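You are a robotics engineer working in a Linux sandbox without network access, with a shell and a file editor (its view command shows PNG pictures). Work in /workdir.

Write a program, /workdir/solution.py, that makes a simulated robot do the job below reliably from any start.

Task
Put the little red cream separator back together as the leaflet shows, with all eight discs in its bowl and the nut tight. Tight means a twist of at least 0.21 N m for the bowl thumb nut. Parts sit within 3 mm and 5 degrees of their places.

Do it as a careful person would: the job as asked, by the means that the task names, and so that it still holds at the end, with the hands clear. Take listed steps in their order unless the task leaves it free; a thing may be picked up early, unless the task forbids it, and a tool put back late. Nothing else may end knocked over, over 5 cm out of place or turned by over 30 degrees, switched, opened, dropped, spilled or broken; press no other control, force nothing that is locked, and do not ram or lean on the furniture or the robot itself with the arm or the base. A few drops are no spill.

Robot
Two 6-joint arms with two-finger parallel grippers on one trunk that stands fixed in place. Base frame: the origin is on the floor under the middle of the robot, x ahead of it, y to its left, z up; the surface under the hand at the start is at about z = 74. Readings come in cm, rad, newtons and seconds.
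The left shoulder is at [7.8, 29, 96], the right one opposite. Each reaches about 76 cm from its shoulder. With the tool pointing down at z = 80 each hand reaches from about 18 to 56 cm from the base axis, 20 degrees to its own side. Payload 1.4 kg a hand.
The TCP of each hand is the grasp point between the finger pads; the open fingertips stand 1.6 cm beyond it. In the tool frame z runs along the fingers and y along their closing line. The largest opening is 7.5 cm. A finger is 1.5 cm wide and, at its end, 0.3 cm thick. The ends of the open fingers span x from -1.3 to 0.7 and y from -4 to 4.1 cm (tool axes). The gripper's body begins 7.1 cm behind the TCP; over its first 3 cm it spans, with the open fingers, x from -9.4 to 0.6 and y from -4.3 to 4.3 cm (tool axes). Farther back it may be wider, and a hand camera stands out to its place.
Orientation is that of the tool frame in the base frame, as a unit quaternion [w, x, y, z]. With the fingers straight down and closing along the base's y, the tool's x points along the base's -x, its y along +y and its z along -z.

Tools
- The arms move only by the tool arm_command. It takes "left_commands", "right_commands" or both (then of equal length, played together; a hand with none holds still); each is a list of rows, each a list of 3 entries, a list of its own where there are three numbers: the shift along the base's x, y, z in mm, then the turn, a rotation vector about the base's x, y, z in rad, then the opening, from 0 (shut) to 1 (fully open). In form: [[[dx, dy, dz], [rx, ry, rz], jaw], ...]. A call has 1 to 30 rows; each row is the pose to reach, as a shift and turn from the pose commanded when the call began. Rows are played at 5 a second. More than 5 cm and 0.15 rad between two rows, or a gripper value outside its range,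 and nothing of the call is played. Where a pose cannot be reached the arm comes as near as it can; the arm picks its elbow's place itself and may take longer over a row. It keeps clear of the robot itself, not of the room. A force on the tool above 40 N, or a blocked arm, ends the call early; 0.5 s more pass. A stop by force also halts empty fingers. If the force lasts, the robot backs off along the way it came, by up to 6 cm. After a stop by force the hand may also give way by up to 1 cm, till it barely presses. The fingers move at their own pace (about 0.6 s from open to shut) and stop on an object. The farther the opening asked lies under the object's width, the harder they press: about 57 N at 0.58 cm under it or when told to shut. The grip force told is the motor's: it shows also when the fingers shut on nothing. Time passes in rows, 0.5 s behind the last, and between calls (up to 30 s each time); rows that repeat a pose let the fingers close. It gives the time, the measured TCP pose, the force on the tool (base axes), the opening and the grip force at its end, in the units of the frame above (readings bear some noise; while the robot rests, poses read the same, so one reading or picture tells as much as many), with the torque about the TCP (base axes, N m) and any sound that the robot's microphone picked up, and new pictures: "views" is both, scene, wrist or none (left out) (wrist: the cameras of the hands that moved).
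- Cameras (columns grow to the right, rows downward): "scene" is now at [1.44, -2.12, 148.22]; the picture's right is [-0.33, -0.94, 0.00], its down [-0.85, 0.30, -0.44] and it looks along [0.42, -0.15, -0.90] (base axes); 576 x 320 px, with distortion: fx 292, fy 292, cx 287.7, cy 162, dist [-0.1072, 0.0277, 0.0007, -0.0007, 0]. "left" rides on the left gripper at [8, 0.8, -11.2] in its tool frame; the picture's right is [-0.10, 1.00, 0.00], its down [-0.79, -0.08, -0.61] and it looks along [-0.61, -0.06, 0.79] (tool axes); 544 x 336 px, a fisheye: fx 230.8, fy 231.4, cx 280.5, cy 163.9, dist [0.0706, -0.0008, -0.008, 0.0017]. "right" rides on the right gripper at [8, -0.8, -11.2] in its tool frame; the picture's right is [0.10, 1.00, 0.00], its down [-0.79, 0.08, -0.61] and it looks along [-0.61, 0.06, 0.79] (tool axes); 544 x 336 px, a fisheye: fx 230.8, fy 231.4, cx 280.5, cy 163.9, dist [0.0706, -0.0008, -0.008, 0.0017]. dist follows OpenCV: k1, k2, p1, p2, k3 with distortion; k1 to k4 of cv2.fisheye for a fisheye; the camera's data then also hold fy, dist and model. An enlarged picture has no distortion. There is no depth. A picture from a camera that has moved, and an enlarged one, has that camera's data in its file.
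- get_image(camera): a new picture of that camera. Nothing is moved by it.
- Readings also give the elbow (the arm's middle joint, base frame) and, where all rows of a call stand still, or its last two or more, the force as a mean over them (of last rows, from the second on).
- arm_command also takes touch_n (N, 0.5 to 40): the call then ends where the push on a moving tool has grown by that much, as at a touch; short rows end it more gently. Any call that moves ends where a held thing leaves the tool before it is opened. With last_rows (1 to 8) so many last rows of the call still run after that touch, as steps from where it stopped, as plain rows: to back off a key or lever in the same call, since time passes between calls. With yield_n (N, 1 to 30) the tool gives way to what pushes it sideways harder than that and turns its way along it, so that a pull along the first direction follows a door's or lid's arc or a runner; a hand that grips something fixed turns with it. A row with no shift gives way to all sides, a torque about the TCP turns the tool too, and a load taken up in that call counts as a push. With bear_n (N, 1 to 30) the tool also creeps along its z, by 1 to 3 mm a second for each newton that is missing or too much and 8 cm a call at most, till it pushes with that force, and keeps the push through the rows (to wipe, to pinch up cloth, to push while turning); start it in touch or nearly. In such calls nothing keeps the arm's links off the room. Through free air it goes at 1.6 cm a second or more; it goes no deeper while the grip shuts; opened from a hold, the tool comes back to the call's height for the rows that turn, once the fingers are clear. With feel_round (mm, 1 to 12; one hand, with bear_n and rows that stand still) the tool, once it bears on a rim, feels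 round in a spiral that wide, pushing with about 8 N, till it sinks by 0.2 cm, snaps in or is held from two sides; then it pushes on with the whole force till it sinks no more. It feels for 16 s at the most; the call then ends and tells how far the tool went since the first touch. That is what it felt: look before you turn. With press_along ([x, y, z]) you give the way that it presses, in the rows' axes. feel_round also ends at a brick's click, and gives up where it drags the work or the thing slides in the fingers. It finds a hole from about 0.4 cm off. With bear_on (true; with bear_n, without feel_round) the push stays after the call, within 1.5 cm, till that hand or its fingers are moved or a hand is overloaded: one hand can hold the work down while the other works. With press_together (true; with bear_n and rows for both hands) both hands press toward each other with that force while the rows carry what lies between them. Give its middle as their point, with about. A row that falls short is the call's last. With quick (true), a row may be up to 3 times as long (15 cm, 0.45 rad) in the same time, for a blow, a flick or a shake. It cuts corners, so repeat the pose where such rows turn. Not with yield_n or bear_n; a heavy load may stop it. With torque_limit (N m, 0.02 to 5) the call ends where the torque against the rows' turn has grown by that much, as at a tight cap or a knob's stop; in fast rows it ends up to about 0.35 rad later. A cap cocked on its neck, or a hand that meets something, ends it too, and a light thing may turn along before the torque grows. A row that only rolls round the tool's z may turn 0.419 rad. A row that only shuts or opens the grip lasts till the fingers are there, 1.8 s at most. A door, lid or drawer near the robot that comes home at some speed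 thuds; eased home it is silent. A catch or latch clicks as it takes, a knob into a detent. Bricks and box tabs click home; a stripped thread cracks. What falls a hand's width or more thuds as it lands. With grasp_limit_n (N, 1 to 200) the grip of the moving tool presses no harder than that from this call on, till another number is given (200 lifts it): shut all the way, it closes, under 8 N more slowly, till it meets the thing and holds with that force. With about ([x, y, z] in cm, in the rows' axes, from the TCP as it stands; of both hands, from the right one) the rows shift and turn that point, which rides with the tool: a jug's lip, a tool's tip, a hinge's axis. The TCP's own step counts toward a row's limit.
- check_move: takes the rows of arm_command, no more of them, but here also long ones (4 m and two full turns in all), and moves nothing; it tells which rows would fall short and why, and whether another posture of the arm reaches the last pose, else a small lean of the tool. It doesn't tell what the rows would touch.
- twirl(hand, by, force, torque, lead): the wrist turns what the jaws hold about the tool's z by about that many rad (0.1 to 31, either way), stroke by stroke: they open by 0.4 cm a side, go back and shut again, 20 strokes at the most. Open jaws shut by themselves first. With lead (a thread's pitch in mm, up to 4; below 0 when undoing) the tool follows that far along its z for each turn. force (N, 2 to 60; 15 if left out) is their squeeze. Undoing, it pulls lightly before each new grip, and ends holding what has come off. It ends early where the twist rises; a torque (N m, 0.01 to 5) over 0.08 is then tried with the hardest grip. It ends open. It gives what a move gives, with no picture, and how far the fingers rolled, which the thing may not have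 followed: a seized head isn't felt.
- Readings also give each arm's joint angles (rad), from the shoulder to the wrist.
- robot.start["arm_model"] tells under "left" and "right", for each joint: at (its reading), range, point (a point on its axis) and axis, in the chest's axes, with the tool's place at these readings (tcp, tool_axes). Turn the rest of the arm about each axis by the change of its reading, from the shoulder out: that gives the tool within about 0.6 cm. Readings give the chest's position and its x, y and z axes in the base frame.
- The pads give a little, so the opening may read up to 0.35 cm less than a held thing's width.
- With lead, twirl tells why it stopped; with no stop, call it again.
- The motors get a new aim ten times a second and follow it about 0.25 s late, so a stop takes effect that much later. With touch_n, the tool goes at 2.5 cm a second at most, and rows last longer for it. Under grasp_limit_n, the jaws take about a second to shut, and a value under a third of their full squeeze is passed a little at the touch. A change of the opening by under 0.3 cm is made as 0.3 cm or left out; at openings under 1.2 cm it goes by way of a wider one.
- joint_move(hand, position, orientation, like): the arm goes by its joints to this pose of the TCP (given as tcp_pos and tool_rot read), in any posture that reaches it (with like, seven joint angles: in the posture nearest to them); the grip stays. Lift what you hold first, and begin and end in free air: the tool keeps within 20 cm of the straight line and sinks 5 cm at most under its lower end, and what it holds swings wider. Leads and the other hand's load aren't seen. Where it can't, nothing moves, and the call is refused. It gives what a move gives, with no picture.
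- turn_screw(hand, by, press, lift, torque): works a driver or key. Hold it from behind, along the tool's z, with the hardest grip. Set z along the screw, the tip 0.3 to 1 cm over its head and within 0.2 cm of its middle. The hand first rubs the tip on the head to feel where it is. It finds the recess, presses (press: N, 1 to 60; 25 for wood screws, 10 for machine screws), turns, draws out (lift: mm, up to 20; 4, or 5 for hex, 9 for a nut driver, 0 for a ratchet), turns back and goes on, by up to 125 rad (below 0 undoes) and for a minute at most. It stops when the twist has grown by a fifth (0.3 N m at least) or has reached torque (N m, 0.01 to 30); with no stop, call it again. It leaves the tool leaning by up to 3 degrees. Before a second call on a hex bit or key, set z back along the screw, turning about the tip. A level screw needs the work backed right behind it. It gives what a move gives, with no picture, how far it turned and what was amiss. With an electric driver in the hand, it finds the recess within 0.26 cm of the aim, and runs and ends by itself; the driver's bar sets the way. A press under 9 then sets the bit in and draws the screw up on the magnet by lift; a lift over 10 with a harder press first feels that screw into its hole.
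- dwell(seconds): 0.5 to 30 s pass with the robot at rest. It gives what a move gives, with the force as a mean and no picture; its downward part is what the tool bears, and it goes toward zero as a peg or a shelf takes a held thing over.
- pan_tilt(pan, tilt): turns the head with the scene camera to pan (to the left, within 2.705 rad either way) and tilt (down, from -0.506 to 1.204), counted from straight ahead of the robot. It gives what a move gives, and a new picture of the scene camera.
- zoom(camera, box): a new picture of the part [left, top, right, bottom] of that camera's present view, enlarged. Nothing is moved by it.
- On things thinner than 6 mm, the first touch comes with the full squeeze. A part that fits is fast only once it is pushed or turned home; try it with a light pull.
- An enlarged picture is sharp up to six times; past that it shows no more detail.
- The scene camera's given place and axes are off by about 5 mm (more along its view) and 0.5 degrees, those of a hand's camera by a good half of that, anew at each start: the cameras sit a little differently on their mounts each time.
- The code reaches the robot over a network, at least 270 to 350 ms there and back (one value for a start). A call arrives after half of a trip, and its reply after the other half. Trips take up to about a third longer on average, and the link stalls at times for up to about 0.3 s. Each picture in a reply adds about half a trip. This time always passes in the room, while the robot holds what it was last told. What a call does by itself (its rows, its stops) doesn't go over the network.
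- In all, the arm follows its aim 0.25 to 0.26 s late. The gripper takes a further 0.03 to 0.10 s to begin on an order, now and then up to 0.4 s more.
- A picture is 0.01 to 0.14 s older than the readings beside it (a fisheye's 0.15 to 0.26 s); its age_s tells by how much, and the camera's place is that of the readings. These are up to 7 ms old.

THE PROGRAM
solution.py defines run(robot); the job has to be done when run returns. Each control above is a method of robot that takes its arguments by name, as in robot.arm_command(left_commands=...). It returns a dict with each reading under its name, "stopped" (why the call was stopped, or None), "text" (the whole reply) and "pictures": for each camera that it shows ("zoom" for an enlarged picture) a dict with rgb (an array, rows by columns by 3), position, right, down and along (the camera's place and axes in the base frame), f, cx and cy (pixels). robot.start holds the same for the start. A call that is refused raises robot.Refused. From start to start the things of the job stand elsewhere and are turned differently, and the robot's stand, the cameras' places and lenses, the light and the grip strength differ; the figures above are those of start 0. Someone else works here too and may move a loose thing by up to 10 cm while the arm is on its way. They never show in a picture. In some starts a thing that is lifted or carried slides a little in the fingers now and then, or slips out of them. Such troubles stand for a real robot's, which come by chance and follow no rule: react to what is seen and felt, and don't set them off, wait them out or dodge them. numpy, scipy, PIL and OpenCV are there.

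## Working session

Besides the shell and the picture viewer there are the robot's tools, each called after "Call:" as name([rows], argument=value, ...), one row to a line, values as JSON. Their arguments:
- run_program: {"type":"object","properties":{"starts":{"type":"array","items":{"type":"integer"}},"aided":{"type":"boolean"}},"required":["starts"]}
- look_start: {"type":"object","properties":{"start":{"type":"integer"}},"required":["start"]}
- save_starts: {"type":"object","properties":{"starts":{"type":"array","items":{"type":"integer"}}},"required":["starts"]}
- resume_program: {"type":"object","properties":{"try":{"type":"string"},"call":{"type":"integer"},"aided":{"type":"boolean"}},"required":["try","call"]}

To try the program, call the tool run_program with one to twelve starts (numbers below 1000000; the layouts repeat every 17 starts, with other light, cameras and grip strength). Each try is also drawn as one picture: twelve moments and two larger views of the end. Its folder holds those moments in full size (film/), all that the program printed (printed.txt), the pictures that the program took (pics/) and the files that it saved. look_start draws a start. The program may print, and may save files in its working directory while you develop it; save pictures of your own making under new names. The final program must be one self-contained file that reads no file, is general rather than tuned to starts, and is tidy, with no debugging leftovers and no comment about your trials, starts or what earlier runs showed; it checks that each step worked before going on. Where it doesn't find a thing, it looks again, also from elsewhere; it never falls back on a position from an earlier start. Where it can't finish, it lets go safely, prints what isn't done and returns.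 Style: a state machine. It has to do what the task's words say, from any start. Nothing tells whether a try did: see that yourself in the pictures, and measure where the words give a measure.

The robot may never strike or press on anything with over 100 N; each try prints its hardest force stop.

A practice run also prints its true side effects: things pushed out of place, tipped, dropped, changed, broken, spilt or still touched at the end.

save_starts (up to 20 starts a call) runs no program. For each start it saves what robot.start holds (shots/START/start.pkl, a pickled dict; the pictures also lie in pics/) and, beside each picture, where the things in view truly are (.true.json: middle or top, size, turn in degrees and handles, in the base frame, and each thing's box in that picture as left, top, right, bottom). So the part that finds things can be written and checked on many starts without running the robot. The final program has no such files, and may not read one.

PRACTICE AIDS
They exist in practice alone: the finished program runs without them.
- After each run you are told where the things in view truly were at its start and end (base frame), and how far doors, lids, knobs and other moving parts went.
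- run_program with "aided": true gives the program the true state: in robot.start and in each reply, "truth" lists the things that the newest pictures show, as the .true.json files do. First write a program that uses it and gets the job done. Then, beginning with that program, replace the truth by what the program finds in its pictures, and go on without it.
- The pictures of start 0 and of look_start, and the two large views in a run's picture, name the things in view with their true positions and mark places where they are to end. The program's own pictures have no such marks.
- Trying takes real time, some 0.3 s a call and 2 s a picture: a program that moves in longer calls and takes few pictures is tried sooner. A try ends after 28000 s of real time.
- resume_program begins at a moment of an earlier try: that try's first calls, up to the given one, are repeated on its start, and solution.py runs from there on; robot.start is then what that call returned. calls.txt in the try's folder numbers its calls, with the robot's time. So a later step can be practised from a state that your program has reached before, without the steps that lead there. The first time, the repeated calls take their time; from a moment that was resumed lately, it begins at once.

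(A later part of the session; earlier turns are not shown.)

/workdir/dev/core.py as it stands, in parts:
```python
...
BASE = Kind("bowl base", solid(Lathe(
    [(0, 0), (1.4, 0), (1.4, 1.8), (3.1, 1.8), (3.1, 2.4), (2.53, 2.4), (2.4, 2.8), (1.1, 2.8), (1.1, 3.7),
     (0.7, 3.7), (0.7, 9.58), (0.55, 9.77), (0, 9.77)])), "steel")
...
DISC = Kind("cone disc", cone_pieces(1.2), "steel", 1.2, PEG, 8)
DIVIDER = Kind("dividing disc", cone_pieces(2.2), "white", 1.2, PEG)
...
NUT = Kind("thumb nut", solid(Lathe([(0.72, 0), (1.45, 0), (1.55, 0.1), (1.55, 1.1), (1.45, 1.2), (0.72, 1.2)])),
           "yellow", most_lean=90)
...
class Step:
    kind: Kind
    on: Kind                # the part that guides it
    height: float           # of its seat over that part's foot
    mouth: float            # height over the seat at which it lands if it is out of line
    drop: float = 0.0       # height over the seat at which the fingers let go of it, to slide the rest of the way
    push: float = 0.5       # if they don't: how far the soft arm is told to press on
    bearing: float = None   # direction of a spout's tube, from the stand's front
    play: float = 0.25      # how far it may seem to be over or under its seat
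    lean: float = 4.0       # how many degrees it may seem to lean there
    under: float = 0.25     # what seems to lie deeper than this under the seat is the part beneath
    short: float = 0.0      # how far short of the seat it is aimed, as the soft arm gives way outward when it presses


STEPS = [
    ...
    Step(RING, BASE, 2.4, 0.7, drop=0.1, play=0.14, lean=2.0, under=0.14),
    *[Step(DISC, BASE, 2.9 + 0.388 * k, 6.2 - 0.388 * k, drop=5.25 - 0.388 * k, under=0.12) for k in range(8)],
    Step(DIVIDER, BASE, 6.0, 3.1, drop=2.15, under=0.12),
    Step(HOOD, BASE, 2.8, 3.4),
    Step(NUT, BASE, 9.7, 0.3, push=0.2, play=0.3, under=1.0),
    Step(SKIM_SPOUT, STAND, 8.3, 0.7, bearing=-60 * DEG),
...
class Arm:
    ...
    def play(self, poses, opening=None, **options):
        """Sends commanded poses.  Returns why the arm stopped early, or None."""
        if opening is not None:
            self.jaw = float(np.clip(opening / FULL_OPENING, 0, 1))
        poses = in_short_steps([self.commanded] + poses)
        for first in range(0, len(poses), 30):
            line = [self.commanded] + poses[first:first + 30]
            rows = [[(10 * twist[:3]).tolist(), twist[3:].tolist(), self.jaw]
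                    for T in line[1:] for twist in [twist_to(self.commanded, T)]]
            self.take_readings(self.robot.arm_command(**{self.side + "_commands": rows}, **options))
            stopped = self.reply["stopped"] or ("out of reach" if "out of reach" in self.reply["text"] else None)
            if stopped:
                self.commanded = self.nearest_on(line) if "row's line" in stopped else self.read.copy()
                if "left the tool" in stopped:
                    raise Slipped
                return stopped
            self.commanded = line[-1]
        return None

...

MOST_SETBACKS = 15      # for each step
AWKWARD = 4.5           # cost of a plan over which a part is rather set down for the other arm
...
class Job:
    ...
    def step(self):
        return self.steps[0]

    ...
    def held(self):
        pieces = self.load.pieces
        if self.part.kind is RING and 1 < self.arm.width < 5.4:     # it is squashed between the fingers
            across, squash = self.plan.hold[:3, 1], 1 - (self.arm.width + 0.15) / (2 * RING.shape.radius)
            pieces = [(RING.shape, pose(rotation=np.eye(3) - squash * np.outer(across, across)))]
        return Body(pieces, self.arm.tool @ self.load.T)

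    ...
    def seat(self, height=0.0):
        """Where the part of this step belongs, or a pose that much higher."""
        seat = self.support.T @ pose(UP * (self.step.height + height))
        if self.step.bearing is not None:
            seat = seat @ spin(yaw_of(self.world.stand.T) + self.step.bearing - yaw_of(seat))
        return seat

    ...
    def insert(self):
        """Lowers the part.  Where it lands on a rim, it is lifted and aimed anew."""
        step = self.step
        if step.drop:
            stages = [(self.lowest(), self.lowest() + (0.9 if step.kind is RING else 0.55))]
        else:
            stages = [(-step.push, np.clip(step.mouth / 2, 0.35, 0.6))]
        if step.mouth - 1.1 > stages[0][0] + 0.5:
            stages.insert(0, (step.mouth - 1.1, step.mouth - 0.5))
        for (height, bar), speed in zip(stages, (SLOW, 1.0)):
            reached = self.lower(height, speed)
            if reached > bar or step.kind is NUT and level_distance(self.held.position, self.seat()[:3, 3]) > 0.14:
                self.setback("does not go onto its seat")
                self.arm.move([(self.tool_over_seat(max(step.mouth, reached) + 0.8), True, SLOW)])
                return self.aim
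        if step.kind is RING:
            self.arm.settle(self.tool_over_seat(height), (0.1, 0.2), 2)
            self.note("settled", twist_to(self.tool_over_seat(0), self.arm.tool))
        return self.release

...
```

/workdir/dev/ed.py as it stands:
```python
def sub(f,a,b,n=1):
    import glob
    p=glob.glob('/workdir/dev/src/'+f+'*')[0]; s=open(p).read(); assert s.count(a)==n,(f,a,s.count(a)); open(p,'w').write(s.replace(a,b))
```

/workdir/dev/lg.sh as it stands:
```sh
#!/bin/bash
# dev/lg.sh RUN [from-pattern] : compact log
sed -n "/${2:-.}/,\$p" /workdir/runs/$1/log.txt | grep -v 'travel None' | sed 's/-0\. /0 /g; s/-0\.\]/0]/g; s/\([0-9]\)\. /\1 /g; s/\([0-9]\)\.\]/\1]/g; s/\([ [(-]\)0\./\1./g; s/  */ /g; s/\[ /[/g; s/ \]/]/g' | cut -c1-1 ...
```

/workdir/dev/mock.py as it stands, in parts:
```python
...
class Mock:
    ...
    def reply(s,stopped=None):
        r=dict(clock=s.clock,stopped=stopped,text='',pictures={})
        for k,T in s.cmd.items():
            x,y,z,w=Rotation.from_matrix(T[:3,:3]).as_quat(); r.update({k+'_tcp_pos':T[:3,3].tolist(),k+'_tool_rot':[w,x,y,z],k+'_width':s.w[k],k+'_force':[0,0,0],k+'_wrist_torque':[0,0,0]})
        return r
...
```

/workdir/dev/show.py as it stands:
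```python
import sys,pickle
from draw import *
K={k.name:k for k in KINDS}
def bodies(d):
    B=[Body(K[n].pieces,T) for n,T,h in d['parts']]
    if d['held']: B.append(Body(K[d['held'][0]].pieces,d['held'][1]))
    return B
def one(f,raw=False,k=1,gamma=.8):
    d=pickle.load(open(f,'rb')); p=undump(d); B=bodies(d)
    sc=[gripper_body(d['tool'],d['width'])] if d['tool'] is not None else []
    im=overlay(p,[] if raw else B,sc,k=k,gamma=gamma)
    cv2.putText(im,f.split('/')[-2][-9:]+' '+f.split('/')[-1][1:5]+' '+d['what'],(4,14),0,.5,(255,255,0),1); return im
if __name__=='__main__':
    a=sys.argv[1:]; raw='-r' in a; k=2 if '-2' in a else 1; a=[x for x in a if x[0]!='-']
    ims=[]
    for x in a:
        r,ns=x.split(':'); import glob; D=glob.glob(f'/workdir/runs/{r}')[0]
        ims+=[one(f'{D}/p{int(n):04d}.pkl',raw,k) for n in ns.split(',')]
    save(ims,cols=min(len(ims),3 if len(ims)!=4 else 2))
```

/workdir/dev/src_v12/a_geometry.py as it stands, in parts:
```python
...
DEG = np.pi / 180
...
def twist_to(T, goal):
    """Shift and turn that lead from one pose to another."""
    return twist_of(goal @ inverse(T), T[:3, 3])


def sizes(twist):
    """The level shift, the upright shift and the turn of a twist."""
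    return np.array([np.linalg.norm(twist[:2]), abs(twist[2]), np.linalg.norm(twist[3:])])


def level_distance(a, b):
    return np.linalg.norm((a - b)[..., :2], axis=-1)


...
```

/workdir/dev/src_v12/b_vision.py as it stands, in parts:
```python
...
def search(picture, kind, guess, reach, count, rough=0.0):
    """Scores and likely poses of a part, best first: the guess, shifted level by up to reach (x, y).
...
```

```bash
cd /workdir; cat > /tmp/e1.py <<'E'
exec(open('/workdir/dev/ed.py').read())
sub('c','''    short: float = 0.0      # how far short of the seat it is aimed, as the soft arm gives way outward when it presses
''','''    short: float = 0.0      # how far short of the seat it is aimed, as the soft arm gives way outward when it presses
    aside: float = np.inf   # what ends farther than this beside the seat's axis has missed its guide
''')
sub('c','''    *[Step(DISC, BASE, 2.9 + 0.388 * k, 6.2 - 0.388 * k, drop=5.25 - 0.388 * k, under=0.12) for k in range(8)],
    Step(DIVIDER, BASE, 6.0, 3.1, drop=2.15, under=0.12),''','''    *[Step(DISC, BASE, 2.9 + 0.388 * k, 6.2 - 0.388 * k, drop=5.25 - 0.388 * k, under=0.12, aside=0.25)
      for k in range(8)],
    Step(DIVIDER, BASE, 6.0, 3.1, drop=2.15, under=0.12, aside=0.25),''')
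sub('c','''play=0.3, under=1.0),''','''play=0.3, under=1.0, aside=0.14),''')
sub('g','''            if reached > bar or step.kind is NUT and level_distance(self.held.position, self.seat()[:3, 3]) > 0.14:''','''            if reached > bar or level_distance(self.held.position, self.seat()[:3, 3]) > step.aside:''')
sub('g','MOST_SETBACKS = 15 ','MOST_SETBACKS = 24 ')
sub('d','''            stopped = self.reply["stopped"] or ("out of reach" if "out of reach" in self.reply["text"] else None)
''','''            astray = np.any(sizes(twist_to(self.read, line[-1]) - self.lead) > (1.2, 1.5, 5 * DEG))
            stopped = self.reply["stopped"] or ("out of reach" in self.reply["text"] and astray and "out of reach")
''')
E
python3 /tmp/e1.py; grep -n "stopped" dev/src/*.py; grep -n "def sizes" -A6 dev/src/a_geometry.py
```

```text
dev/src/d_arm.py:278:        """Sends commanded poses.  Returns why the arm stopped early, or None."""
dev/src/d_arm.py:288:            stopped = self.reply["stopped"] or ("out of reach" in self.reply["text"] and astray and "out of reach")
dev/src/d_arm.py:289:            if stopped:
dev/src/d_arm.py:290:                self.commanded = self.nearest_on(line) if "row's line" in stopped else self.read.copy()
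dev/src/d_arm.py:291:                if "left the tool" in stopped:
dev/src/d_arm.py:293:                return stopped
dev/src/d_arm.py:306:        stopped = self.play(list(self.kinematics.within_reach(motion(self.lead, poses[:, :3, 3]) @ poses)),
dev/src/d_arm.py:308:        if free and not stopped:
dev/src/d_arm.py:310:        return stopped
dev/src/g_job.py:735:                stopped = arm.move(legs, free=False, torque_limit=torque) or ""
dev/src/g_job.py:736:                resists = "torque" in stopped or sense * arm.torque[2] > torque + FRICTION
dev/src/g_job.py:738:                if stopped or resists:
dev/src/g_job.py:746:            if stopped:
86:def sizes(twist):
87-    """The level shift, the upright shift and the turn of a twist."""
88-    return np.array([np.linalg.norm(twist[:2]), abs(twist[2]), np.linalg.norm(twist[3:])])
89-
90-
91-def level_distance(a, b):
92-    return np.linalg.norm((a - b)[..., :2], axis=-1)
```

```bash
cd /workdir; cat > /tmp/e2.py <<'E'
exec(open('/workdir/dev/ed.py').read())
sub('d','''            stopped = self.reply["stopped"] or ("out of reach" in self.reply["text"] and astray and "out of reach")
''','''            short = astray and "out of reach" in self.reply["text"]
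            stopped = self.reply["stopped"] or ("out of reach" if short else None)
''')
E
python3 /tmp/e2.py; dev/build.sh dev/dbg.py; cd dev; time OMP_NUM_THREADS=1 python3 mock.py 2>&1 | tail -20; cat src/b_vision.py | head -50
```

```text
0 ok clock 902 calls 385 pics 83 cpu 15 [185 381s] brace left 85.00 [193 398s] stroke right 19 10.00
1 ok clock 1017 calls 456 pics 83 cpu 15 MARGIN -0.02 [185 379s] brace left 85.00 [193 396s] stroke right 10 30.00 MARGIN -0.02
2 ok clock 964 calls 404 pics 84 cpu 17 == thumb nut left cost 2.4 RELAY tilt 20 [203 433s] brace left 85.00 [211 453s] stroke right 19 10.00
3 ok clock 902 calls 388 pics 83 cpu 17 [188 382s] brace left 85.00 [197 403s] stroke right 19 5.00
4 ok clock 957 calls 402 pics 84 cpu 17 MARGIN -0.02 MARGIN wayout bowl hood [1. 0. 0.] == thumb nut left cost 2.4 RELAY tilt 20 [200 424s] brace left 85.00 [208 444s] stroke right 19 10.00 MARGIN -0.02
5 ok clock 921 calls 389 pics 83 cpu 16 [189 396s] brace left 85.00 [196 411s] stroke right 19 10.00
6 ok clock 899 calls 388 pics 83 cpu 15 [186 372s] brace left 88.00 [195 393s] stroke right 19 10.00
7 ok clock 944 calls 402 pics 84 cpu 17 == bowl hood left cost 2.4 RELAY tilt 35 [200 417s] brace left 88.00 [209 438s] stroke right 19 10.00
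8 ok clock 891 calls 385 pics 83 cpu 16 [186 375s] brace left 85.00 [193 390s] stroke right 19 5.00
9 ok clock 889 calls 386 pics 83 cpu 15 [186 369s] brace left 88.00 [195 390s] stroke right 19 10.00
10 ok clock 892 calls 385 pics 83 cpu 16 [186 374s] brace left 85.00 [193 389s] stroke right 19 10.00
11 ok clock 1022 calls 457 pics 83 cpu 15 MARGIN -0.02 [186 384s] brace left 85.00 [194 400s] stroke right 10 30.00 MARGIN -0.02
12 ok clock 903 calls 385 pics 83 cpu 15 [185 382s] brace left 85.00 [193 398s] stroke right 19 10.00
13 ok clock 955 calls 407 pics 83 cpu 17 [186 378s] brace left 85.00 [194 395s] stroke right 15 15.00
14 ok clock 1053 calls 451 pics 85 cpu 18 MARGIN -0.02 == bowl hood left cost 2.0 RELAY tilt 30 == thumb nut left cost 4.0 RELAY tilt 30 [215 468s] brace left 88.00 [223 487s] stroke right 13 15.00 MARGIN -0.02
15 ok clock 940 calls 402 pics 84 cpu 17 == bowl hood left cost 3.5 RELAY tilt 40 [200 415s] brace left 88.00 [209 436s] stroke right 19 10.00
16 ok clock 1075 calls 472 pics 84 cpu 17 MARGIN -0.02 MARGIN -0.02 == thumb nut left cost 2.2 RELAY tilt 15 [201 427s] brace left 88.00 [209 448s] stroke right 10 25.00 MARGIN -0.02 MARGIN -0.02 MARGIN -0.02

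# ---------------------------------------------------------------- pictures

def camera_pose(data):
    return pose(data["position"], orthonormal([data["right"], data["down"], data["along"]]))


class Picture:
    """An image with its camera; T holds the camera's right, down and viewing axes."""

    def __init__(self, data):
        self.T = camera_pose(data)
        self.focal = np.array([data["f"], data.get("fy", data["f"])])
        self.centre = np.array([data["cx"], data["cy"]])
        self.lens, self.k = data.get("model"), data.get("dist")
        self.rgb = np.asarray(data["rgb"])[..., :3]
        self.size = np.array(self.rgb.shape[1::-1])
        self.tone = cv2.GaussianBlur(16 * np.sqrt(self.rgb.astype(np.float32) + 8), (0, 0), 0.8)
        self.grain = 3 + 3 * float(np.median(np.linalg.norm(self.tone[::4, 1::4] - self.tone[::4, :-1:4], axis=-1)))
        self.maps = {}

    @property
    def eye(self):
        return self.T[:3, 3]

    def project(self, points):
        local = (np.asarray(points) - self.eye) @ self.T[:3, :3]
        k = self.k
        if self.lens == "fisheye":
            r = np.linalg.norm(local[..., :2], axis=-1, keepdims=True) + 1e-9
            t = np.arctan2(r, local[..., 2:])
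            plane = local[..., :2] / r * t * (1 + k[0] * t ** 2 + k[1] * t ** 4 + k[2] * t ** 6 + k[3] * t ** 8)
        else:
            plane = local[..., :2] / np.maximum(local[..., 2:], 1e-3)
            if self.lens is not None:
                r2 = np.minimum((plane ** 2).sum(-1, keepdims=True), 3)
                skew = np.array([k[3], k[2]])
                plane = plane * (1 + k[0] * r2 + k[1] * r2 ** 2 + 2 * (plane @ skew)[..., None]) + r2 * skew
        return plane * self.focal + self.centre

    def shows(self, pixels, margin=3):
        return ((pixels > margin) & (pixels < self.size - 1 - margin)).all(-1)

    def sample(self, pixels, image=None):
        flat = pixels.reshape(-1, 2).astype(np.float32)
        grid = np.resize(flat, (len(flat) // 1024 + 1, 1024, 2))
        values = cv2.remap(self.tone if image is None else image, grid, None, cv2.INTER_LINEAR,
                           borderMode=cv2.BORDER_REPLICATE)
        return values.reshape(-1, 3)[:len(flat)].reshape(*pixels.shape[:-1], 3)

real	2m27.785s
user	4m35.800s
sys	0m1.036s
```

```bash
cd /workdir; dev/lg.sh 036_start85 'step 12' | head -22; dev/lg.sh 036_start101 'step 17' | head -50;  dev/lg.sh 036_start92 'step 16' | head -40
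```

```text
== step 12 thumb nut left cost 2.8 tilt 25 at [39.51 27.49 74.9] lean 0
 [230 548s] approach fit(.66/124 [.08 .02 -.02] [0 .1 0])
 [232 552s] descend [-.04 .08 -.15] [-.1 -.1 .2] F[0 -1 4] g0
 [232 552s] at grip [-.04 .08 -.15] [-.1 -.1 .2]
 [233 555s] closed .00 F[2 1 0] g12
 [235 559s] setback can't be gripped
-> inspect
 [237 563s] inspect True [43.66 25.95 75.33] .66
== step 12 thumb nut left cost 2.8 tilt 25 at [43.67 25.95 74.73] lean 1
 [239 570s] approach fit(.66/126 [.04 -.05 .11] [-.2 .1 0])
 [241 574s] descend [-.02 -.08 .06] [0 -.1 -.1] F[0 1 1] g0
 [241 574s] at grip [-.02 -.08 .06] [0 -.1 -.1]
 [242 576s] closed 2.82 F[4 0 0] g22
 [243 578s] lifted 2.82 F[-2 1 -2] g22
 [245 584s] tower fit(.61/241 [0 -.05 0] [.1 0 0]) fit(.63/127 [0 0 .02] [0 0 0]) fit(.69/190 [.01 -.02 -.01] [0 -.1 0])
 [245 584s] measure fit(.67/85 [.06 -.07 0] [.2 -.2 0]) [.06 -.07 0] [.2 -.2 0]
 [245 584s] room [1.11 1.75] [.5 .42]
 [247 587s] tower fit(.60/254 [0 .04 -.01] [0 0 0]) fit(.74/90 [-.01 .04 .02] [0 0 0]) fit(.67/181 [.01 .01 0] [-.1 0 0])
 [247 587s] measure fit(.68/85 [.02 -.02 -.02] [0 -.3 0]) [.02 -.02 -.01] [0 -.3 0]
 [247 587s] room [1.13 1.77] [.49 .41]
 [248 591s] aim .09 .33 [0 .03 -.05] [.1 .1 0]
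 [249 593s] descend -.20 [.06 .06 -.1] [-.1 -.4 0] F[1 -2 1] g22
== step 17 tank right cost .0 tilt 35 at [55.2 -50.88 75.46] lean 9
 [578 1473s] approach fit(.79/353 [.35 -.64 -.58] [-.3 .1 -.2])
 [581 1479s] descend [-.02 -.27 .3] [-.2 -.2 -.1] F[0 -1 1] g0
 [582 1481s] at grip [.05 -.05 .1] [-.1 -.2 .1]
 [583 1483s] closed .12 F[-2 0 1] g55
 [584 1485s] lifted .12 F[-2 2 -3] g55 L[.56 -.33 1.18] [-1 -2.1 -.2]
 [586 1491s] tower fit(.28/201 [-.01 .09 .05] [.1 0 0]) fit(.06/26 [.01 .02 .02] [0 0 0])
 [586 1491s] measure fit(.18/244 [-.1 -.03 .01] [-3 8.3 -.1]) [-1.2 -.42 .12] [-3 8.3 -.1]
 [588 1494s] tower fit(.45/271 [-.01 .07 .04] [.1 0 0]) fit(.13/58 [-.06 -.03 -.01] [.1 -.1 0])
 [588 1494s] measure fit(.17/244 [-.09 -.03 -.03] [-2.9 8.5 -.1]) [-1.21 -.41 .1] [-2.9 8.5 -.1]
 [588 1494s] setback is not held fit for its seat
-> put_back
== step 17 tank right cost .2 tilt 40 at [55.48 -51.19 75.04] lean 9
 [598 1517s] approach fit(.75/320 [-.31 .33 -.09] [.3 .1 0])
 [602 1526s] descend [-.11 -.08 .02] [0 .2 .3] F[1 -1 1] g0
 [604 1531s] at grip [-.22 .08 -.3] [.2 .7 -.3]
 [605 1532s] closed .12 F[-2 1 1] g55
 [606 1534s] lifted .12 F[-1 0 -3] g55 L[.65 -.25 1.33] [-.7 -2.3 -.1]
 [608 1541s] tower fit(.56/241 [.04 -.31 .08] [-.1 .1 -.1]) fit(.14/43 [-.03 0 -.02] [0 -.1 0])
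 [608 1541s] measure fit(.57/248 [-.47 -.38 -.17] [.9 -1.3 -1.8]) [-.48 -.41 -.15] [.9 -1.3 -1.8]
 [608 1541s] room [5.87 7.14] [.73 .66]
 [610 1543s] tower fit(.64/194 [-.01 -.07 .02] [.1 0 0]) fit(.07/21 [-.01 0 -.01] [0 -.1 0])
 [610 1543s] measure fit(.63/249 [-.02 .03 .02] [0 0 -.2]) [-.04 .01 .01] [0 0 -.2]
 [610 1543s] room [5.85 7.12] [.73 .66]
 [613 1553s] aim .14 .91 [.4 .07 -.06] [-.2 0 0]
 [614 1555s] descend -.50 [.07 .07 .73] [1.1 -1.4 0] F[3 2 4] g55
 [614 1555s] setback does not go onto its seat
 [616 1558s] tower fit(.66/196 [.07 -.18 .04] [0 0 -.1]) fit(.30/23 [-.04 0 -.03] [0 -.2 0])
 [616 1558s] measure fit(.70/248 [-.03 .05 .04] [0 .1 -.4]) [-.08 .02 .03] [0 .1 -.4]
 [616 1558s] room [5.77 7.09] [.73 .67]
 [618 1565s] aim .21 1.05 [.11 .26 -.12] [.2 .1 0]
 [619 1567s] descend -.50 [.07 -.03 .03] [.2 -.5 0] F[4 3 4] g55
 [622 1572s] tower fit(.00/0 [0 0 0] [0 0 0]) fit(.00/0 [0 0 0] [0 0 0])
 [622 1572s] verify .75 1 [-.14 -.16 .04] [.2 -.1 0]
== step 18 plug right cost 1.0 tilt 50 at [61.46 -27.62 74.9] lean 0
 [625 1582s] approach fit(.84/95 [.02 .13 .01] [0 .1 0])
 [627 1586s] descend [.09 -.05 -.06] [.2 .2 -.3] F[0 0 2] g0
 [627 1586s] at grip [.09 -.05 -.06] [.2 .2 -.3]
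 [628 1588s] closed 2.11 F[0 -1 1] g28
 [629 1590s] lifted 2.11 F[5 0 -2] g27
 [632 1599s] tower fit(.86/111 [-.06 -.24 .22] [-.3 .1 0])
 [632 1599s] measure fit(.77/123 [.03 .02 .08] [.8 -.6 0]) [.12 .14 .08] [.8 -.6 0]
 [632 1599s] room [4.02 6.39] [.98 .84]
 [634 1603s] tower fit(.80/263 [-.02 -.04 -.03] [-.1 .1 0])
 [634 1603s] measure fit(.83/123 [0 0 0] [0 0 0]) [.01 0 0] [0 0 0]
 [634 1603s] room [4.02 6.39] [.98 .84]
 [637 1613s] aim .20 .13 [.03 -.03 .02] [-.1 -.1 0]
 [638 1615s] descend 1.20 [.1 .06 1.44] [.2 -.4 0] F[2 1 2] g27
 [639 1617s] descend -.50 [.15 .08 -.07] [.3 -.7 0] F[2 2 2] g27
 [642 1623s] tower fit(.89/113 [-.09 -.13 .09] [-.2 .2 0])
== step 16 float right cost .0 tilt 20 at [56.81 -32.93 74.9] lean 0
 [468 1127s] approach fit(.50/145 [-.02 .05 -.07] [0 .1 0])
 [470 1131s] descend [-.04 .06 -.07] [.3 .3 -.1] F[-1 0 1] g0
 [470 1131s] at grip [-.04 .06 -.07] [.3 .3 -.1]
 [471 1133s] closed 1.30 F[-2 1 -1] g14
 [472 1135s] lifted 1.30 F[0 0 -1] g14
 [474 1140s] tower fit(.59/348 [.04 .01 .05] [0 0 0])
 [474 1140s] measure fit(.52/110 [.01 .02 .03] [0 -.3 0]) [.02 .02 .03] [0 -.3 0]
 [474 1140s] room [1.83 3.02] [.64 .56]
 [476 1143s] tower fit(.63/281 [-.04 0 -.08] [.1 .1 0])
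 [476 1143s] measure fit(.58/54 [1.34 .48 -.89] [3.1 -9.6 1.8]) [-.36 -.19 .54] [-28.6 74.7 .9]
 [476 1143s] room [.16 .16] [-.58 -.41]
 [476 1143s] setback sits badly in the fingers
-> put_back
-> inspect
 [484 1168s] inspect True [34.93 -24.01 76.21] 1.31
== step 16 float right cost .6 tilt 30 at [34.96 -24.01 74.98] lean 1
 [486 1178s] approach fit(.51/145 [0 .04 -.12] [.1 .7 0])
 [488 1182s] descend [-.04 0 -.06] [-.3 .3 .2] F[0 -1 2] g0
 [488 1182s] at grip [-.04 0 -.06] [-.3 .3 .2]
 [489 1184s] closed 1.30 F[0 0 2] g16
 [490 1187s] lifted 1.30 F[2 0 -4] g16
 [492 1192s] tower fit(.56/370 [.04 -.04 .05] [.1 -.2 0])
 [492 1192s] measure fit(.49/111 [.01 .02 .09] [.1 -.7 0]) [.03 .02 .09] [.1 -.7 0]
 [492 1192s] room [1.83 3.04] [.9 .81]
 [494 1195s] tower fit(.64/286 [.01 -.02 .01] [0 0 0])
 [494 1195s] measure fit(.52/112 [.02 .01 0] [-.1 -.1 0]) [.02 0 0] [-.1 -.1 0]
 [494 1195s] room [1.83 3.04] [.9 .81]
 [494 1195s] aim .04 .27 [.03 -.03 .06] [.3 0 0]
 [495 1197s] descend .30 [.11 .05 .44] [-.2 -.1 0] F[0 0 1] g15
 [496 1199s] descend -.50 [.27 .09 -.04] [-.2 -.4 0] F[1 1 5] g15
 [499 1203s] tower fit(.60/405 [.04 .05 .02] [0 0 0])
 [499 1203s] verify .59 1 [.06 .02 .1] [-.4 1.2 0]
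== step 17 tank right cost .0 tilt 35 at [51.1 -56.34 74.91] lean 0
 [501 1210s] approach fit(.69/330 [.02 0 .13] [0 -.4 0])
 [503 1214s] descend [.04 -.04 -.03] [0 -.1 -.1] F[0 0 1] g0
 [503 1214s] at grip [.04 -.04 -.03] [0 -.1 -.1]
 [504 1216s] closed .11 F[-2 2 0] g57
 [505 1218s] lifted .11 F[0 0 -1] g58 L[.6 -.2 1.36] [-.9 -1.9 0]
 [507 1223s] tower fit(.51/234 [.06 -.01 .08] [-.1 0 0]) fit(.14/36 [-.01 0 0] [0 0 0])
```

```bash
cd /workdir/dev; python3 show.py 036_start92:474,476,484 2>&1 | tail -3; for s in ../runs/03[26]_start*; do ./lg.sh $(basename $s) 'step 16' | sed '/step 17/,$d' | grep measure | cut -c1-120 | sed "s|^|$(basename $s)|"; done
```

```text
032_start69 [535 1339s] measure fit(.54/119 [-.01 -.03 -.03] [.7 -1.2 0]) [.03 -.01 -.03] [.7 -1.2 0]
032_start69 [537 1342s] measure fit(.65/118 [.02 .02 -.02] [.3 .2 0]) [.01 .03 -.02] [.3 .2 0]
032_start69 [539 1346s] measure fit(.60/119 [-.01 0 .01] [.1 -.1 0]) [-.01 0 .01] [.1 -.1 0]
032_start70 [439 1152s] measure fit(.64/109 [0 0 .01] [-.1 .1 0]) [0 -.01 .01] [-.1 .1 0]
032_start70 [441 1155s] measure fit(.59/109 [-.01 0 .01] [.3 -.3 0]) [0 .01 .01] [.3 -.3 0]
032_start71 [405 1066s] measure fit(.64/111 [.01 .01 .04] [.1 -1 0]) [.04 .01 .04] [.1 -1 0]
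032_start71 [407 1068s] measure fit(.64/112 [.01 .01 -.01] [-.2 .4 0]) [-.01 0 -.01] [-.2 .4 0]
032_start74 [476 1214s] measure fit(.57/110 [.06 .02 .02] [0 -.2 0]) [.06 .02 .02] [0 -.2 0]
032_start74 [478 1217s] measure fit(.56/109 [-.09 0 .07] [-.2 0 0]) [-.09 0 .07] [-.2 0 0]
032_start75 [579 1470s] measure fit(.68/118 [.06 .02 -.1] [-.2 .1 0]) [.05 .01 -.1] [-.2 .1 0]
032_start75 [581 1473s] measure fit(.64/118 [-.01 0 .01] [0 -.2 0]) [-.01 0 .01] [0 -.2 0]
032_start76 [494 1200s] measure fit(.56/111 [.01 0 -.02] [0 .5 0]) [0 -.01 -.02] [0 .5 0]
032_start76 [496 1203s] measure fit(.50/111 [-.01 -.01 .01] [.3 -.2 0]) [0 0 .01] [.3 -.2 0]
032_start79 [450 1111s] measure fit(.56/115 [.05 .03 -.01] [1.3 -1.4 0]) [.09 .07 -.01] [1.3 -1.4 0]
032_start79 [452 1114s] measure fit(.60/116 [-.04 -.03 .02] [-.1 .4 0]) [-.05 -.03 .02] [-.1 .4 0]
032_start81 [403 1053s] measure fit(.54/111 [.02 .01 .02] [0 .6 0]) [0 .01 .02] [0 .6 0]
032_start81 [405 1056s] measure fit(.50/110 [0 0 .01] [.4 -.7 0]) [.02 .01 .01] [.4 -.7 0]
032_start82 [572 1510s] measure fit(.58/108 [.03 .03 .01] [0 -.9 0]) [.05 .03 .01] [0 -.9 0]
032_start82 [574 1513s] measure fit(.58/106 [-.01 0 .01] [-.2 .5 0]) [-.03 -.01 .01] [-.2 .5 0]
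032_start84 [628 1580s] measure fit(.62/114 [-.04 -.02 .01] [.9 -.8 0]) [-.02 0 .01] [.9 -.8 0]
032_start84 [630 1583s] measure fit(.63/114 [0 0 0] [0 .1 0]) [0 0 0] [0 .1 0]
036_start100 [448 1116s] measure fit(.51/109 [.09 .03 -.07] [.3 .1 0]) [.09 .04 -.07] [.3 .1 0]
036_start100 [450 1119s] measure fit(.51/107 [-.01 0 .01] [-.1 -.4 0]) [0 0 .01] [-.1 -.4 0]
036_start101 [568 1451s] measure fit(.56/113 [-.03 -.01 .02] [.9 -1.2 0]) [.01 .02 .03] [.9 -1.2 0]
036_start101 [570 1454s] measure fit(.63/113 [0 0 0] [0 0 0]) [0 0 0] [0 0 0]
036_start85 [427 1088s] measure fit(.60/108 [.05 .02 .02] [-.4 .4 0]) [.03 .01 .02] [-.4 .4 0]
036_start85 [429 1091s] measure fit(.57/108 [-.01 -.01 .02] [.2 -.2 0]) [0 0 .02] [.2 -.2 0]
036_start86 [574 1465s] measure fit(.49/113 [.1 .05 -.07] [-4.5 10.2 .1]) [.19 .13 -.07] [2.8 -3 0]
036_start86 [578 1474s] measure fit(.51/115 [-.04 -.02 .02] [-1.4 2 0]) [-.1 -.07 .02] [-1.4 2 0]
036_start88 [517 1629s] measure fit(.57/109 [0 .01 -.06] [.2 -1 0]) [.04 .01 -.06] [.2 -1 0]
036_start88 [519 1632s] measure fit(.55/109 [.01 .01 -.01] [-.1 -.1 0]) [.01 0 -.01] [-.1 -.1 0]
036_start89 [457 1169s] measure fit(.59/110 [.04 .02 0] [.4 -.4 0]) [.05 .03 0] [.4 -.4 0]
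036_start89 [459 1172s] measure fit(.63/111 [0 0 .01] [.2 -.2 0]) [.01 .01 .01] [.2 -.2 0]
036_start90 [494 1221s] measure fit(.58/108 [.1 .04 .04] [-.1 .3 0]) [.09 .04 .04] [-.1 .3 0]
036_start90 [496 1224s] measure fit(.56/109 [-.01 0 .01] [.1 .1 0]) [-.01 0 .01] [.1 .1 0]
036_start92 [474 1140s] measure fit(.52/110 [.01 .02 .03] [0 -.3 0]) [.02 .02 .03] [0 -.3 0]
036_start92 [476 1143s] measure fit(.58/54 [1.34 .48 -.89] [3.1 -9.6 1.8]) [-.36 -.19 .54] [-28.6 74.7 .9]
036_start92 [492 1192s] measure fit(.49/111 [.01 .02 .09] [.1 -.7 0]) [.03 .02 .09] [.1 -.7 0]
036_start92 [494 1195s] measure fit(.52/112 [.02 .01 0] [-.1 -.1 0]) [.02 0 0] [-.1 -.1 0]
036_start94 [463 1140s] measure fit(.59/112 [.06 .03 0] [-.2 .2 0]) [.05 .02 0] [-.2 .2 0]
036_start94 [465 1143s] measure fit(.54/111 [0 0 0] [-.1 -.2 0]) [.01 0 0] [-.1 -.2 0]
036_start95 [420 1058s] measure fit(.61/108 [.06 .02 -.03] [.3 -.1 0]) [.06 .03 -.03] [.3 -.1 0]
036_start95 [422 1061s] measure fit(.59/108 [0 0 .01] [.1 .1 0]) [-.01 0 .01] [.1 .1 0]
036_start97 [441 1062s] measure fit(.59/108 [.04 .01 .04] [-.1 -.1 0]) [.04 .01 .05] [-.1 -.1 0]
036_start97 [443 1065s] measure fit(.55/108 [-.01 0 .01] [-.1 .1 0]) [-.01 -.01 .01] [-.1 .1 0]
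036_start99 [510 1345s] measure fit(.62/110 [.08 .04 .03] [-.2 -.4 0]) [.09 .04 .03] [-.2 -.4 0]
036_start99 [512 1348s] measure fit(.59/110 [.01 .01 -.01] [-.1 0 0]) [.01 0 -.01] [-.1 0 0]
```

View /workdir/dev/out/a.png

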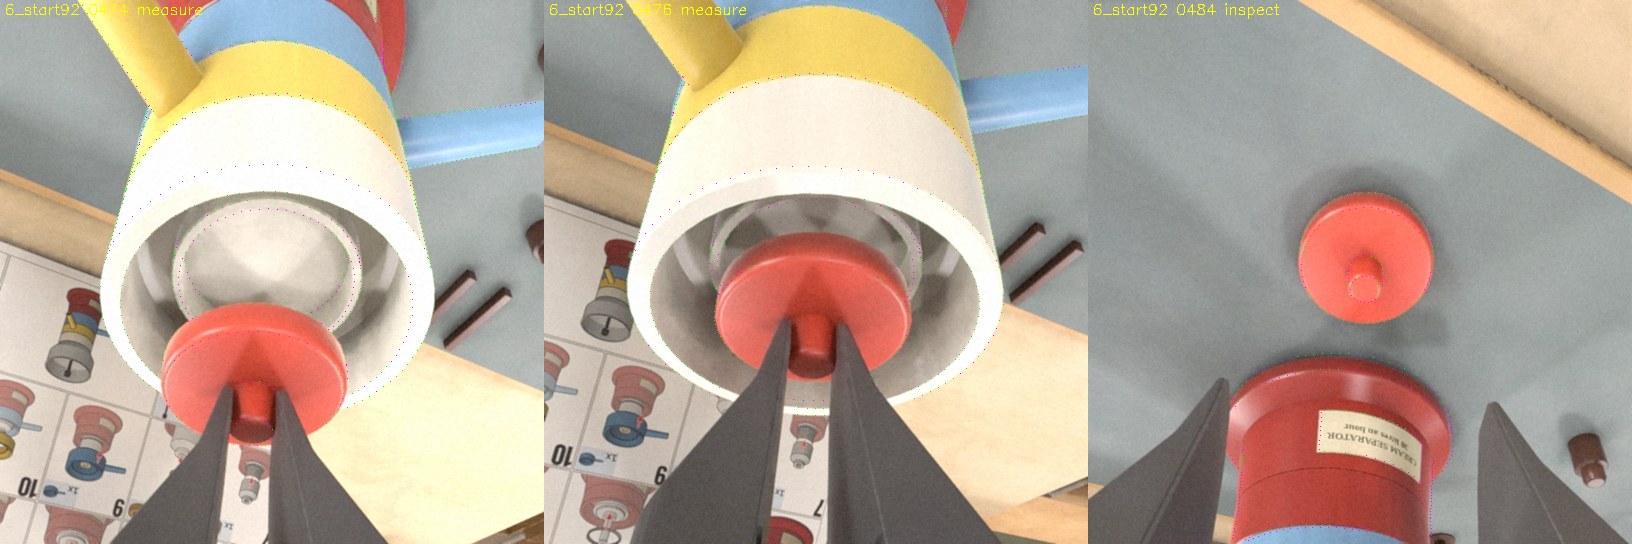

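```bash
cd /workdir/dev; cat t64.py; grep -n "def coverage" -A22 src/b_vision.py; grep -n "^def match" -A75 src/b_vision.py; cat show.py | head -30; for s in ../runs/0{29,30,31,32,34,35,36}_start*; do ./lg.sh $(basename $s) | grep ' measure ' | python3 -c "
import sys,re,numpy as np
for l in sys.stdin:
    m=re.search(r'\[(\d+) .*fit\(([\d.]+)/(\d+).*?\) \[([^\]]*)\] \[([^\]]*)\]',l)
    r=np.array(m.group(5).split(),float)
    if float(m.group(2))<.47 or np.linalg.norm(r)>14: print('$(basename $s)',l[:150].rstrip())
"; done
```

```text
# measure_placed on logged pictures; nudge plans
exec(open('/workdir/dev/t44.py').read().split("CASES=")[0])
def placed(run,n):
    d=pickle.load(open(f'/workdir/runs/{run}/p{n:04d}.pkl','rb')); p=undump(d)
    f=[f for f in sorted(glob.glob(f'/workdir/runs/{run}/s*verify.bin')) if int(f.split('/')[-1][1:5])<n][-1]
    job=snapshot(f); w=job.world; a=job.arm; p.source=a; a.width=d['width']; a.calibration.true_poses=lambda q,dr:d['tool'][None]
    a.look=lambda pts:p; job.part.pieces=job.part.kind.pieces
    LOG.clear(); job.note=lambda *x:LOG.append(fmt([y for y in x if not isinstance(y,Picture)])); t=time.process_time()
    r=job.measure_placed(); print(run,n,job.part.kind.name,r,LOG[-1],'%.0fs'%(time.process_time()-t)); return job
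for run,n in (('032_start72',289),('032_start72',291),('032_start75',287),('032_start75',289),('032_start75',315),('032_start75',317),('032_start84',335)): placed(run,n)
133:def coverage(picture, body, screens):
134-    """The share of the body's outline that lies on edges, less if that is so on some sides only; and its length."""
135-    pixels, normals = evenly(picture, *visible_outline(picture, [body], screens), 400)
136-    offset, strength = picture.edges(pixels, normals, 2)
137-    agreement = strength * np.exp(-0.5 * (offset / 0.9) ** 2)
138-    x, y = np.linalg.svd(pixels - pixels.mean(0), full_matrices=False)[0].T
139-    sides = np.round(np.arctan2(y, x) * 8 / TURN) % 8
140-    shares = [agreement[sides == side].mean() for side in np.unique(sides)]
141-    return float(np.mean(shares) - np.std(shares) ** 2 * 2), len(pixels)
142-
143-
144-def displaced(bodies, move):
145-    return [Body(body.pieces, move @ body.T) for body in bodies]
146-
147-
148-def pixel_rates(picture, points, pivot):
149-    """Derivative of the pixels by a twist about the pivot: points by 2 by 6."""
150-    here = picture.project(points)
151-    shift = np.stack([picture.project(points + 1e-3 * axis) - here for axis in np.eye(3)], -1) * 1e3
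152-    return np.concatenate([shift, np.cross((points - pivot)[:, None], shift)], -1)
153-
154-
155-def snap(picture, outline, pivot, prior, twist, reaches):
202:def match(picture, bodies, screens, pivot, covariance, tries=3):
203-    """Fits the bodies as one rigid group to the picture.  The screens hide them and stay put."""
204-    prior = np.linalg.inv(covariance)
205-    outline = visible_outline(picture, bodies, screens)
206-    if len(outline[0]) < 20:
207-        return Fit(np.zeros(6), np.zeros((6, 6)), 0.0, 0)
208-    coarse = [part[::max(1, len(part) // 400)] for part in outline]
209-    starts = guesses(picture, outline, pivot, covariance, tries) if tries else [np.zeros(6)]
210-    results = [snap(picture, coarse, pivot, prior, start, (7, 5, 4, 3, 2)) for start in starts]
211-    twist = max(results, key=lambda r: r[2] - 0.002 * r[0] @ prior @ r[0])[0]
212-    move = motion(twist, pivot)
213-    points, tangents = visible_outline(picture, displaced(bodies, move), screens)
214-    if len(points) < 20:
215-        return Fit(np.zeros(6), np.zeros((6, 6)), 0.0, 0)
216-    outline = apply(inverse(move), points), tangents @ move[:3, :3]
217-    twist, info, support = snap(picture, outline, pivot, prior, twist, (3, 2, 2))
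218-    return Fit(twist, info, support, len(points))
219-
220-
221-def search(picture, kind, guess, reach, count, rough=0.0):
222-    """Scores and likely poses of a part, best first: the guess, shifted level by up to reach (x, y).
223-
224-    rough: by how much the guess's outline may differ from the part's.
225-    """
226-    distance = np.linalg.norm(guess[:3, 3] - picture.eye)
227-    blur = max(2, int(np.ceil(rough * picture.focal[0] / distance)))
228-    tile, cells = distance / 7, int(np.ceil(picture.focal[0] / 7 / (1.75 * blur)))
229-    steps = (np.arange(cells) + 0.5) * tile / cells - tile / 2
230-    offsets = np.stack(np.meshgrid(steps, steps, 0), -1).reshape(-1, 3)
231-    places, scores = [np.zeros((0, 3))], [np.zeros(0)]
232-    for x, y in itertools.product(*[np.arange(-r + tile / 2, r + tile / 2, tile) for r in reach]):
233-        body = Body(solid(kind.shape), pose((x, y, 0)) @ guess)
234-        if not picture.shows(picture.project(body.middle), -picture.focal[0] / 14):
235-            continue
236-        surface = body.surface(picture.eye)
237-        shifts = picture.project(body.middle + offsets[:, None]) - picture.project(body.middle)
238-        share = picture.coloured(picture.project(surface[::max(1, len(surface) // 24)]) + shifts, kind.colour).mean(1)
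239-        likely = share > 0.4
240-        if likely.any():
241-            pixels, normals = evenly(picture, *body.outline(picture.eye), 70)
242-            places.append(body.position + offsets[likely])
243-            scores.append(picture.evidence(pixels + shifts[likely], normals, blur).mean(1) * share[likely] * blur)
244-    places, scores = np.concatenate(places), np.concatenate(scores)
245-    best = []
246-    while len(best) < count and len(scores) and scores.max() > 0.04:
247-        place = places[scores.argmax()]
248-        best.append((scores.max(), pose(place, guess[:3, :3])))
249-        scores[np.linalg.norm(places - place, axis=1) < 0.7 * kind.shape.radius] = 0
250-    return best
251-
252-
253-# ---------------------------------------------------------------- what is known, and how well
254-
255-class Belief:
256-    """One Kalman filter over the errors of all its members: arms, scene camera and parts.
257-
258-    A measured quantity is given as rates: for each member, its derivative by that member's error.
259-    """
260-
261-    def __init__(self):
262-        self.slots, self.covariance = {}, np.zeros((0, 0))
263-
264-    def matrix(self, rates):
265-        matrix = np.zeros((len(next(iter(rates.values()))), len(self.covariance)))
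266-        for member, block in rates.items():
267-            matrix[:, self.slots[member]] = block
268-        return matrix
269-
270-    def uncertainty(self, rates):
271-        matrix = self.matrix(rates)
272-        return matrix @ self.covariance @ matrix.T
273-
274-    def renew(self, member, noise, rates=None):
275-        """From now on the member's error is this quantity plus noise."""
276-        if member not in self.slots:
277-            self.slots[member] = slice(len(self.covariance), len(self.covariance) + len(noise))
import sys,pickle
from draw import *
K={k.name:k for k in KINDS}
def bodies(d):
    B=[Body(K[n].pieces,T) for n,T,h in d['parts']]
    if d['held']: B.append(Body(K[d['held'][0]].pieces,d['held'][1]))
    return B
def one(f,raw=False,k=1,gamma=.8):
    d=pickle.load(open(f,'rb')); p=undump(d); B=bodies(d)
    sc=[gripper_body(d['tool'],d['width'])] if d['tool'] is not None else []
    im=overlay(p,[] if raw else B,sc,k=k,gamma=gamma)
    cv2.putText(im,f.split('/')[-2][-9:]+' '+f.split('/')[-1][1:5]+' '+d['what'],(4,14),0,.5,(255,255,0),1); return im
if __name__=='__main__':
    a=sys.argv[1:]; raw='-r' in a; k=2 if '-2' in a else 1; a=[x for x in a if x[0]!='-']
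    ims=[]
    for x in a:
        r,ns=x.split(':'); import glob; D=glob.glob(f'/workdir/runs/{r}')[0]
        ims+=[one(f'{D}/p{int(n):04d}.pkl',raw,k) for n in ns.split(',')]
    save(ims,cols=min(len(ims),3 if len(ims)!=4 else 2))
032_start70  [145 342s] measure fit(.59/116 [.05 .02 .08] [11.2 -12.3 -1]) [.07 .03 .06] [-3.9 13.6 .1]
032_start71  [108 274s] measure fit(.56/122 [.13 .07 .08] [-1.6 16.1 -.9]) [.15 .07 .03] [-1.6 16.1 -.9]
032_start72  [69 152s] measure fit(.53/127 [.07 .04 -.12] [-10.9 14.5 .5]) [.01 0 -.14] [-10.9 14.5 .5]
032_start72  [232 542s] measure fit(.56/115 [.04 -.04 0] [4.2 -1.3 -1.1]) [.07 -.11 -.07] [15.7 8.2 -.6]
032_start75  [168 387s] measure fit(.68/108 [0 .02 .06] [-1.4 14.2 -.6]) [.07 .03 .03] [-1.4 14.2 -.6]
032_start75  [350 841s] measure fit(.43/75 [.02 0 -.03] [3.6 -10.5 4.1]) [.02 .01 .02] [-1.1 3 -.7]
032_start76  [90 206s] measure fit(.48/127 [.01 0 -.02] [-2.5 16 -.9]) [.05 .01 -.04] [-2.5 16 -.9]
032_start76  [123 286s] measure fit(.53/120 [.09 .03 -.03] [11 -11.2 -1.8]) [.1 .03 -.05] [-.5 16.5 -.1]
032_start76  [198 461s] measure fit(.41/143 [.01 0 0] [0 -.1 0]) [.01 0 0] [0 -.1 0]
032_start77  [57 123s] measure fit(.43/156 [-.57 .04 .54] [-2.7 -3.7 1.7]) [-.57 .06 .58] [-2.7 -3.7 1.7]
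032_start82  [141 342s] measure fit(.59/113 [-.11 -.04 .12] [6.6 -11.5 -.7]) [-.1 -.04 .07] [-3.4 16.7 0]
032_start82  [179 435s] measure fit(.76/99 [-.02 .02 .02] [.4 6.9 -1]) [.11 .05 -.03] [-4.4 21.1 -.6]
032_start82  [214 528s] measure fit(.60/137 [-.05 -.02 .04] [-5.8 17 0]) [-.02 -.01 .02] [-5.8 17 0]
032_start84  [251 575s] measure fit(.55/99 [-.05 .02 .08] [-1.6 1.9 .7]) [-.03 .01 .06] [7.7 13.6 .5]
036_start101  [65 166s] measure fit(.60/121 [-.11 -.06 .15] [-1.5 -.6 .5]) [-.07 -.03 .08] [-9.1 12.3 .2]
036_start101  [586 1491s] measure fit(.18/244 [-.1 -.03 .01] [-3 8.3 -.1]) [-1.2 -.42 .12] [-3 8.3 -.1]
036_start101  [588 1494s] measure fit(.17/244 [-.09 -.03 -.03] [-2.9 8.5 -.1]) [-1.21 -.41 .1] [-2.9 8.5 -.1]
036_start85  [72 166s] measure fit(.45/130 [.05 -.08 .06] [5.9 7.7 -.3]) [.05 -.08 .07] [-5.6 -1.9 0]
036_start86  [195 465s] measure fit(.45/138 [-.13 .06 -.06] [-3.7 -3 .4]) [-.15 .07 -.06] [3.8 10 .1]
036_start92  [73 166s] measure fit(.43/142 [-.01 -.01 -.06] [-2 5.8 0]) [0 -.01 -.07] [-2 5.8 0]
036_start92  [77 173s] measure fit(.44/140 [-.02 -.01 .01] [-5.3 14.4 0]) [-.02 -.01 .01] [0 .4 0]
036_start92  [90 202s] measure fit(.44/139 [-.06 -.03 .01] [8.5 -21.5 -.2]) [-.03 -.02 0] [-2.2 6.5 0]
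036_start92  [92 207s] measure fit(.44/140 [.02 .01 -.01] [.3 -.1 0]) [.02 .01 -.01] [.3 -.1 0]
036_start92  [107 241s] measure fit(.45/137 [-.02 -.01 0] [-7.8 22.4 0]) [0 -.01 -.01] [-2.5 8.4 -.1]
036_start92  [109 247s] measure fit(.46/138 [.02 .01 -.01] [-5.1 14.1 -.1]) [.02 .01 -.01] [.2 .1 0]
036_start92  [144 328s] measure fit(.44/139 [.08 .02 -.01] [-6.1 15.5 .1]) [.08 .02 -.01] [-.8 1.4 0]
036_start92  [146 331s] measure fit(.43/136 [-.04 -.03 .04] [4.9 -13.8 -.1]) [-.04 -.02 .03] [-.3 .3 -.1]
036_start92  [161 366s] measure fit(.46/117 [0 .03 .02] [-1.4 5 .1]) [.04 .04 -.01] [-1.4 5 .1]
036_start92  [476 1143s] measure fit(.58/54 [1.34 .48 -.89] [3.1 -9.6 1.8]) [-.36 -.19 .54] [-28.6 74.7 .9]
036_start94  [200 447s] measure fit(.46/137 [-.13 -.05 .07] [-6.5 16.5 .1]) [-.11 -.04 .05] [-1.2 2.5 .1]
036_start95  [80 184s] measure fit(.46/125 [.01 -.01 .03] [-5.5 14.5 .2]) [.01 -.01 .03] [-.3 .4 0]
036_start95  [113 259s] measure fit(.46/124 [.04 0 .1] [6.9 -12.5 -.2]) [.04 0 .1] [1.6 1.6 .2]
036_start95  [115 262s] measure fit(.46/124 [.01 0 0] [-5.3 13.8 -.4]) [.01 0 0] [-.1 -.3 .1]
036_start95  [150 342s] measure fit(.45/135 [-.1 -.03 .05] [4.9 -12.8 1.1]) [-.09 -.03 .05] [-.2 1.2 -.2]
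036_start99  [162 391s] measure fit(.64/119 [-.06 0 .06] [3.1 -2.3 -1.1]) [.06 .03 .02] [-6.9 26 -.3]Traceback (most recent call last):
  File "<string>", line 5, in <module>
    r=np.array(m.group(5).split(),float)
               ^^^^^^^
AttributeError: 'NoneType' object has no attribute 'group'
Traceback (most recent call last):
  File "<string>", line 5, in <module>
    r=np.array(m.group(5).split(),float)
               ^^^^^^^
AttributeError: 'NoneType' object has no attribute 'group'
Traceback (most recent call last):
  File "<string>", line 5, in <module>
    r=np.array(m.group(5).split(),float)
               ^^^^^^^
AttributeError: 'NoneType' object has no attribute 'group'
Traceback (most recent call last):
  File "<string>", line 5, in <module>
    r=np.array(m.group(5).split(),float)
               ^^^^^^^
AttributeError: 'NoneType' object has no attribute 'group'
Traceback (most recent call last):
  File "<string>", line 5, in <module>
    r=np.array(m.group(5).split(),float)
               ^^^^^^^
AttributeError: 'NoneType' object has no attribute 'group'
Traceback (most recent call last):
  File "<string>", line 5, in <module>
    r=np.array(m.group(5).split(),float)
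               ^^^^^^^
AttributeError: 'NoneType' object has no attribute 'group'
Traceback (most recent call last):
  File "<string>", line 5, in <module>
    r=np.array(m.group(5).split(),float)
               ^^^^^^^
AttributeError: 'NoneType' object has no attribute 'group'
Traceback (most recent call last):
  File "<string>", line 5, in <module>
    r=np.array(m.group(5).split(),float)
               ^^^^^^^
AttributeError: 'NoneType' object has no attribute 'group'
Traceback (most recent call last):
  File "<string>", line 5, in <module>
    r=np.array(m.group(5).split(),float)
               ^^^^^^^
AttributeError: 'NoneType' object has no attribute 'group'
Traceback (most recent call last):
  File "<string>", line 5, in <module>
    r=np.array(m.group(5).split(),float)
               ^^^^^^^
AttributeError: 'NoneType' object has no attribute 'group'
Traceback (most recent call last):
  File "<string>", line 5, in <module>
    r=np.array(m.group(5).split(),float)
               ^^^^^^^
AttributeError: 'NoneType' object has no attribute 'group'
Traceback (most recent call last):
  File "<string>", line 5, in <module>
    r=np.array(m.group(5).split(),float)
               ^^^^^^^
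AttributeError: 'NoneType' object has no attribute 'group'
```

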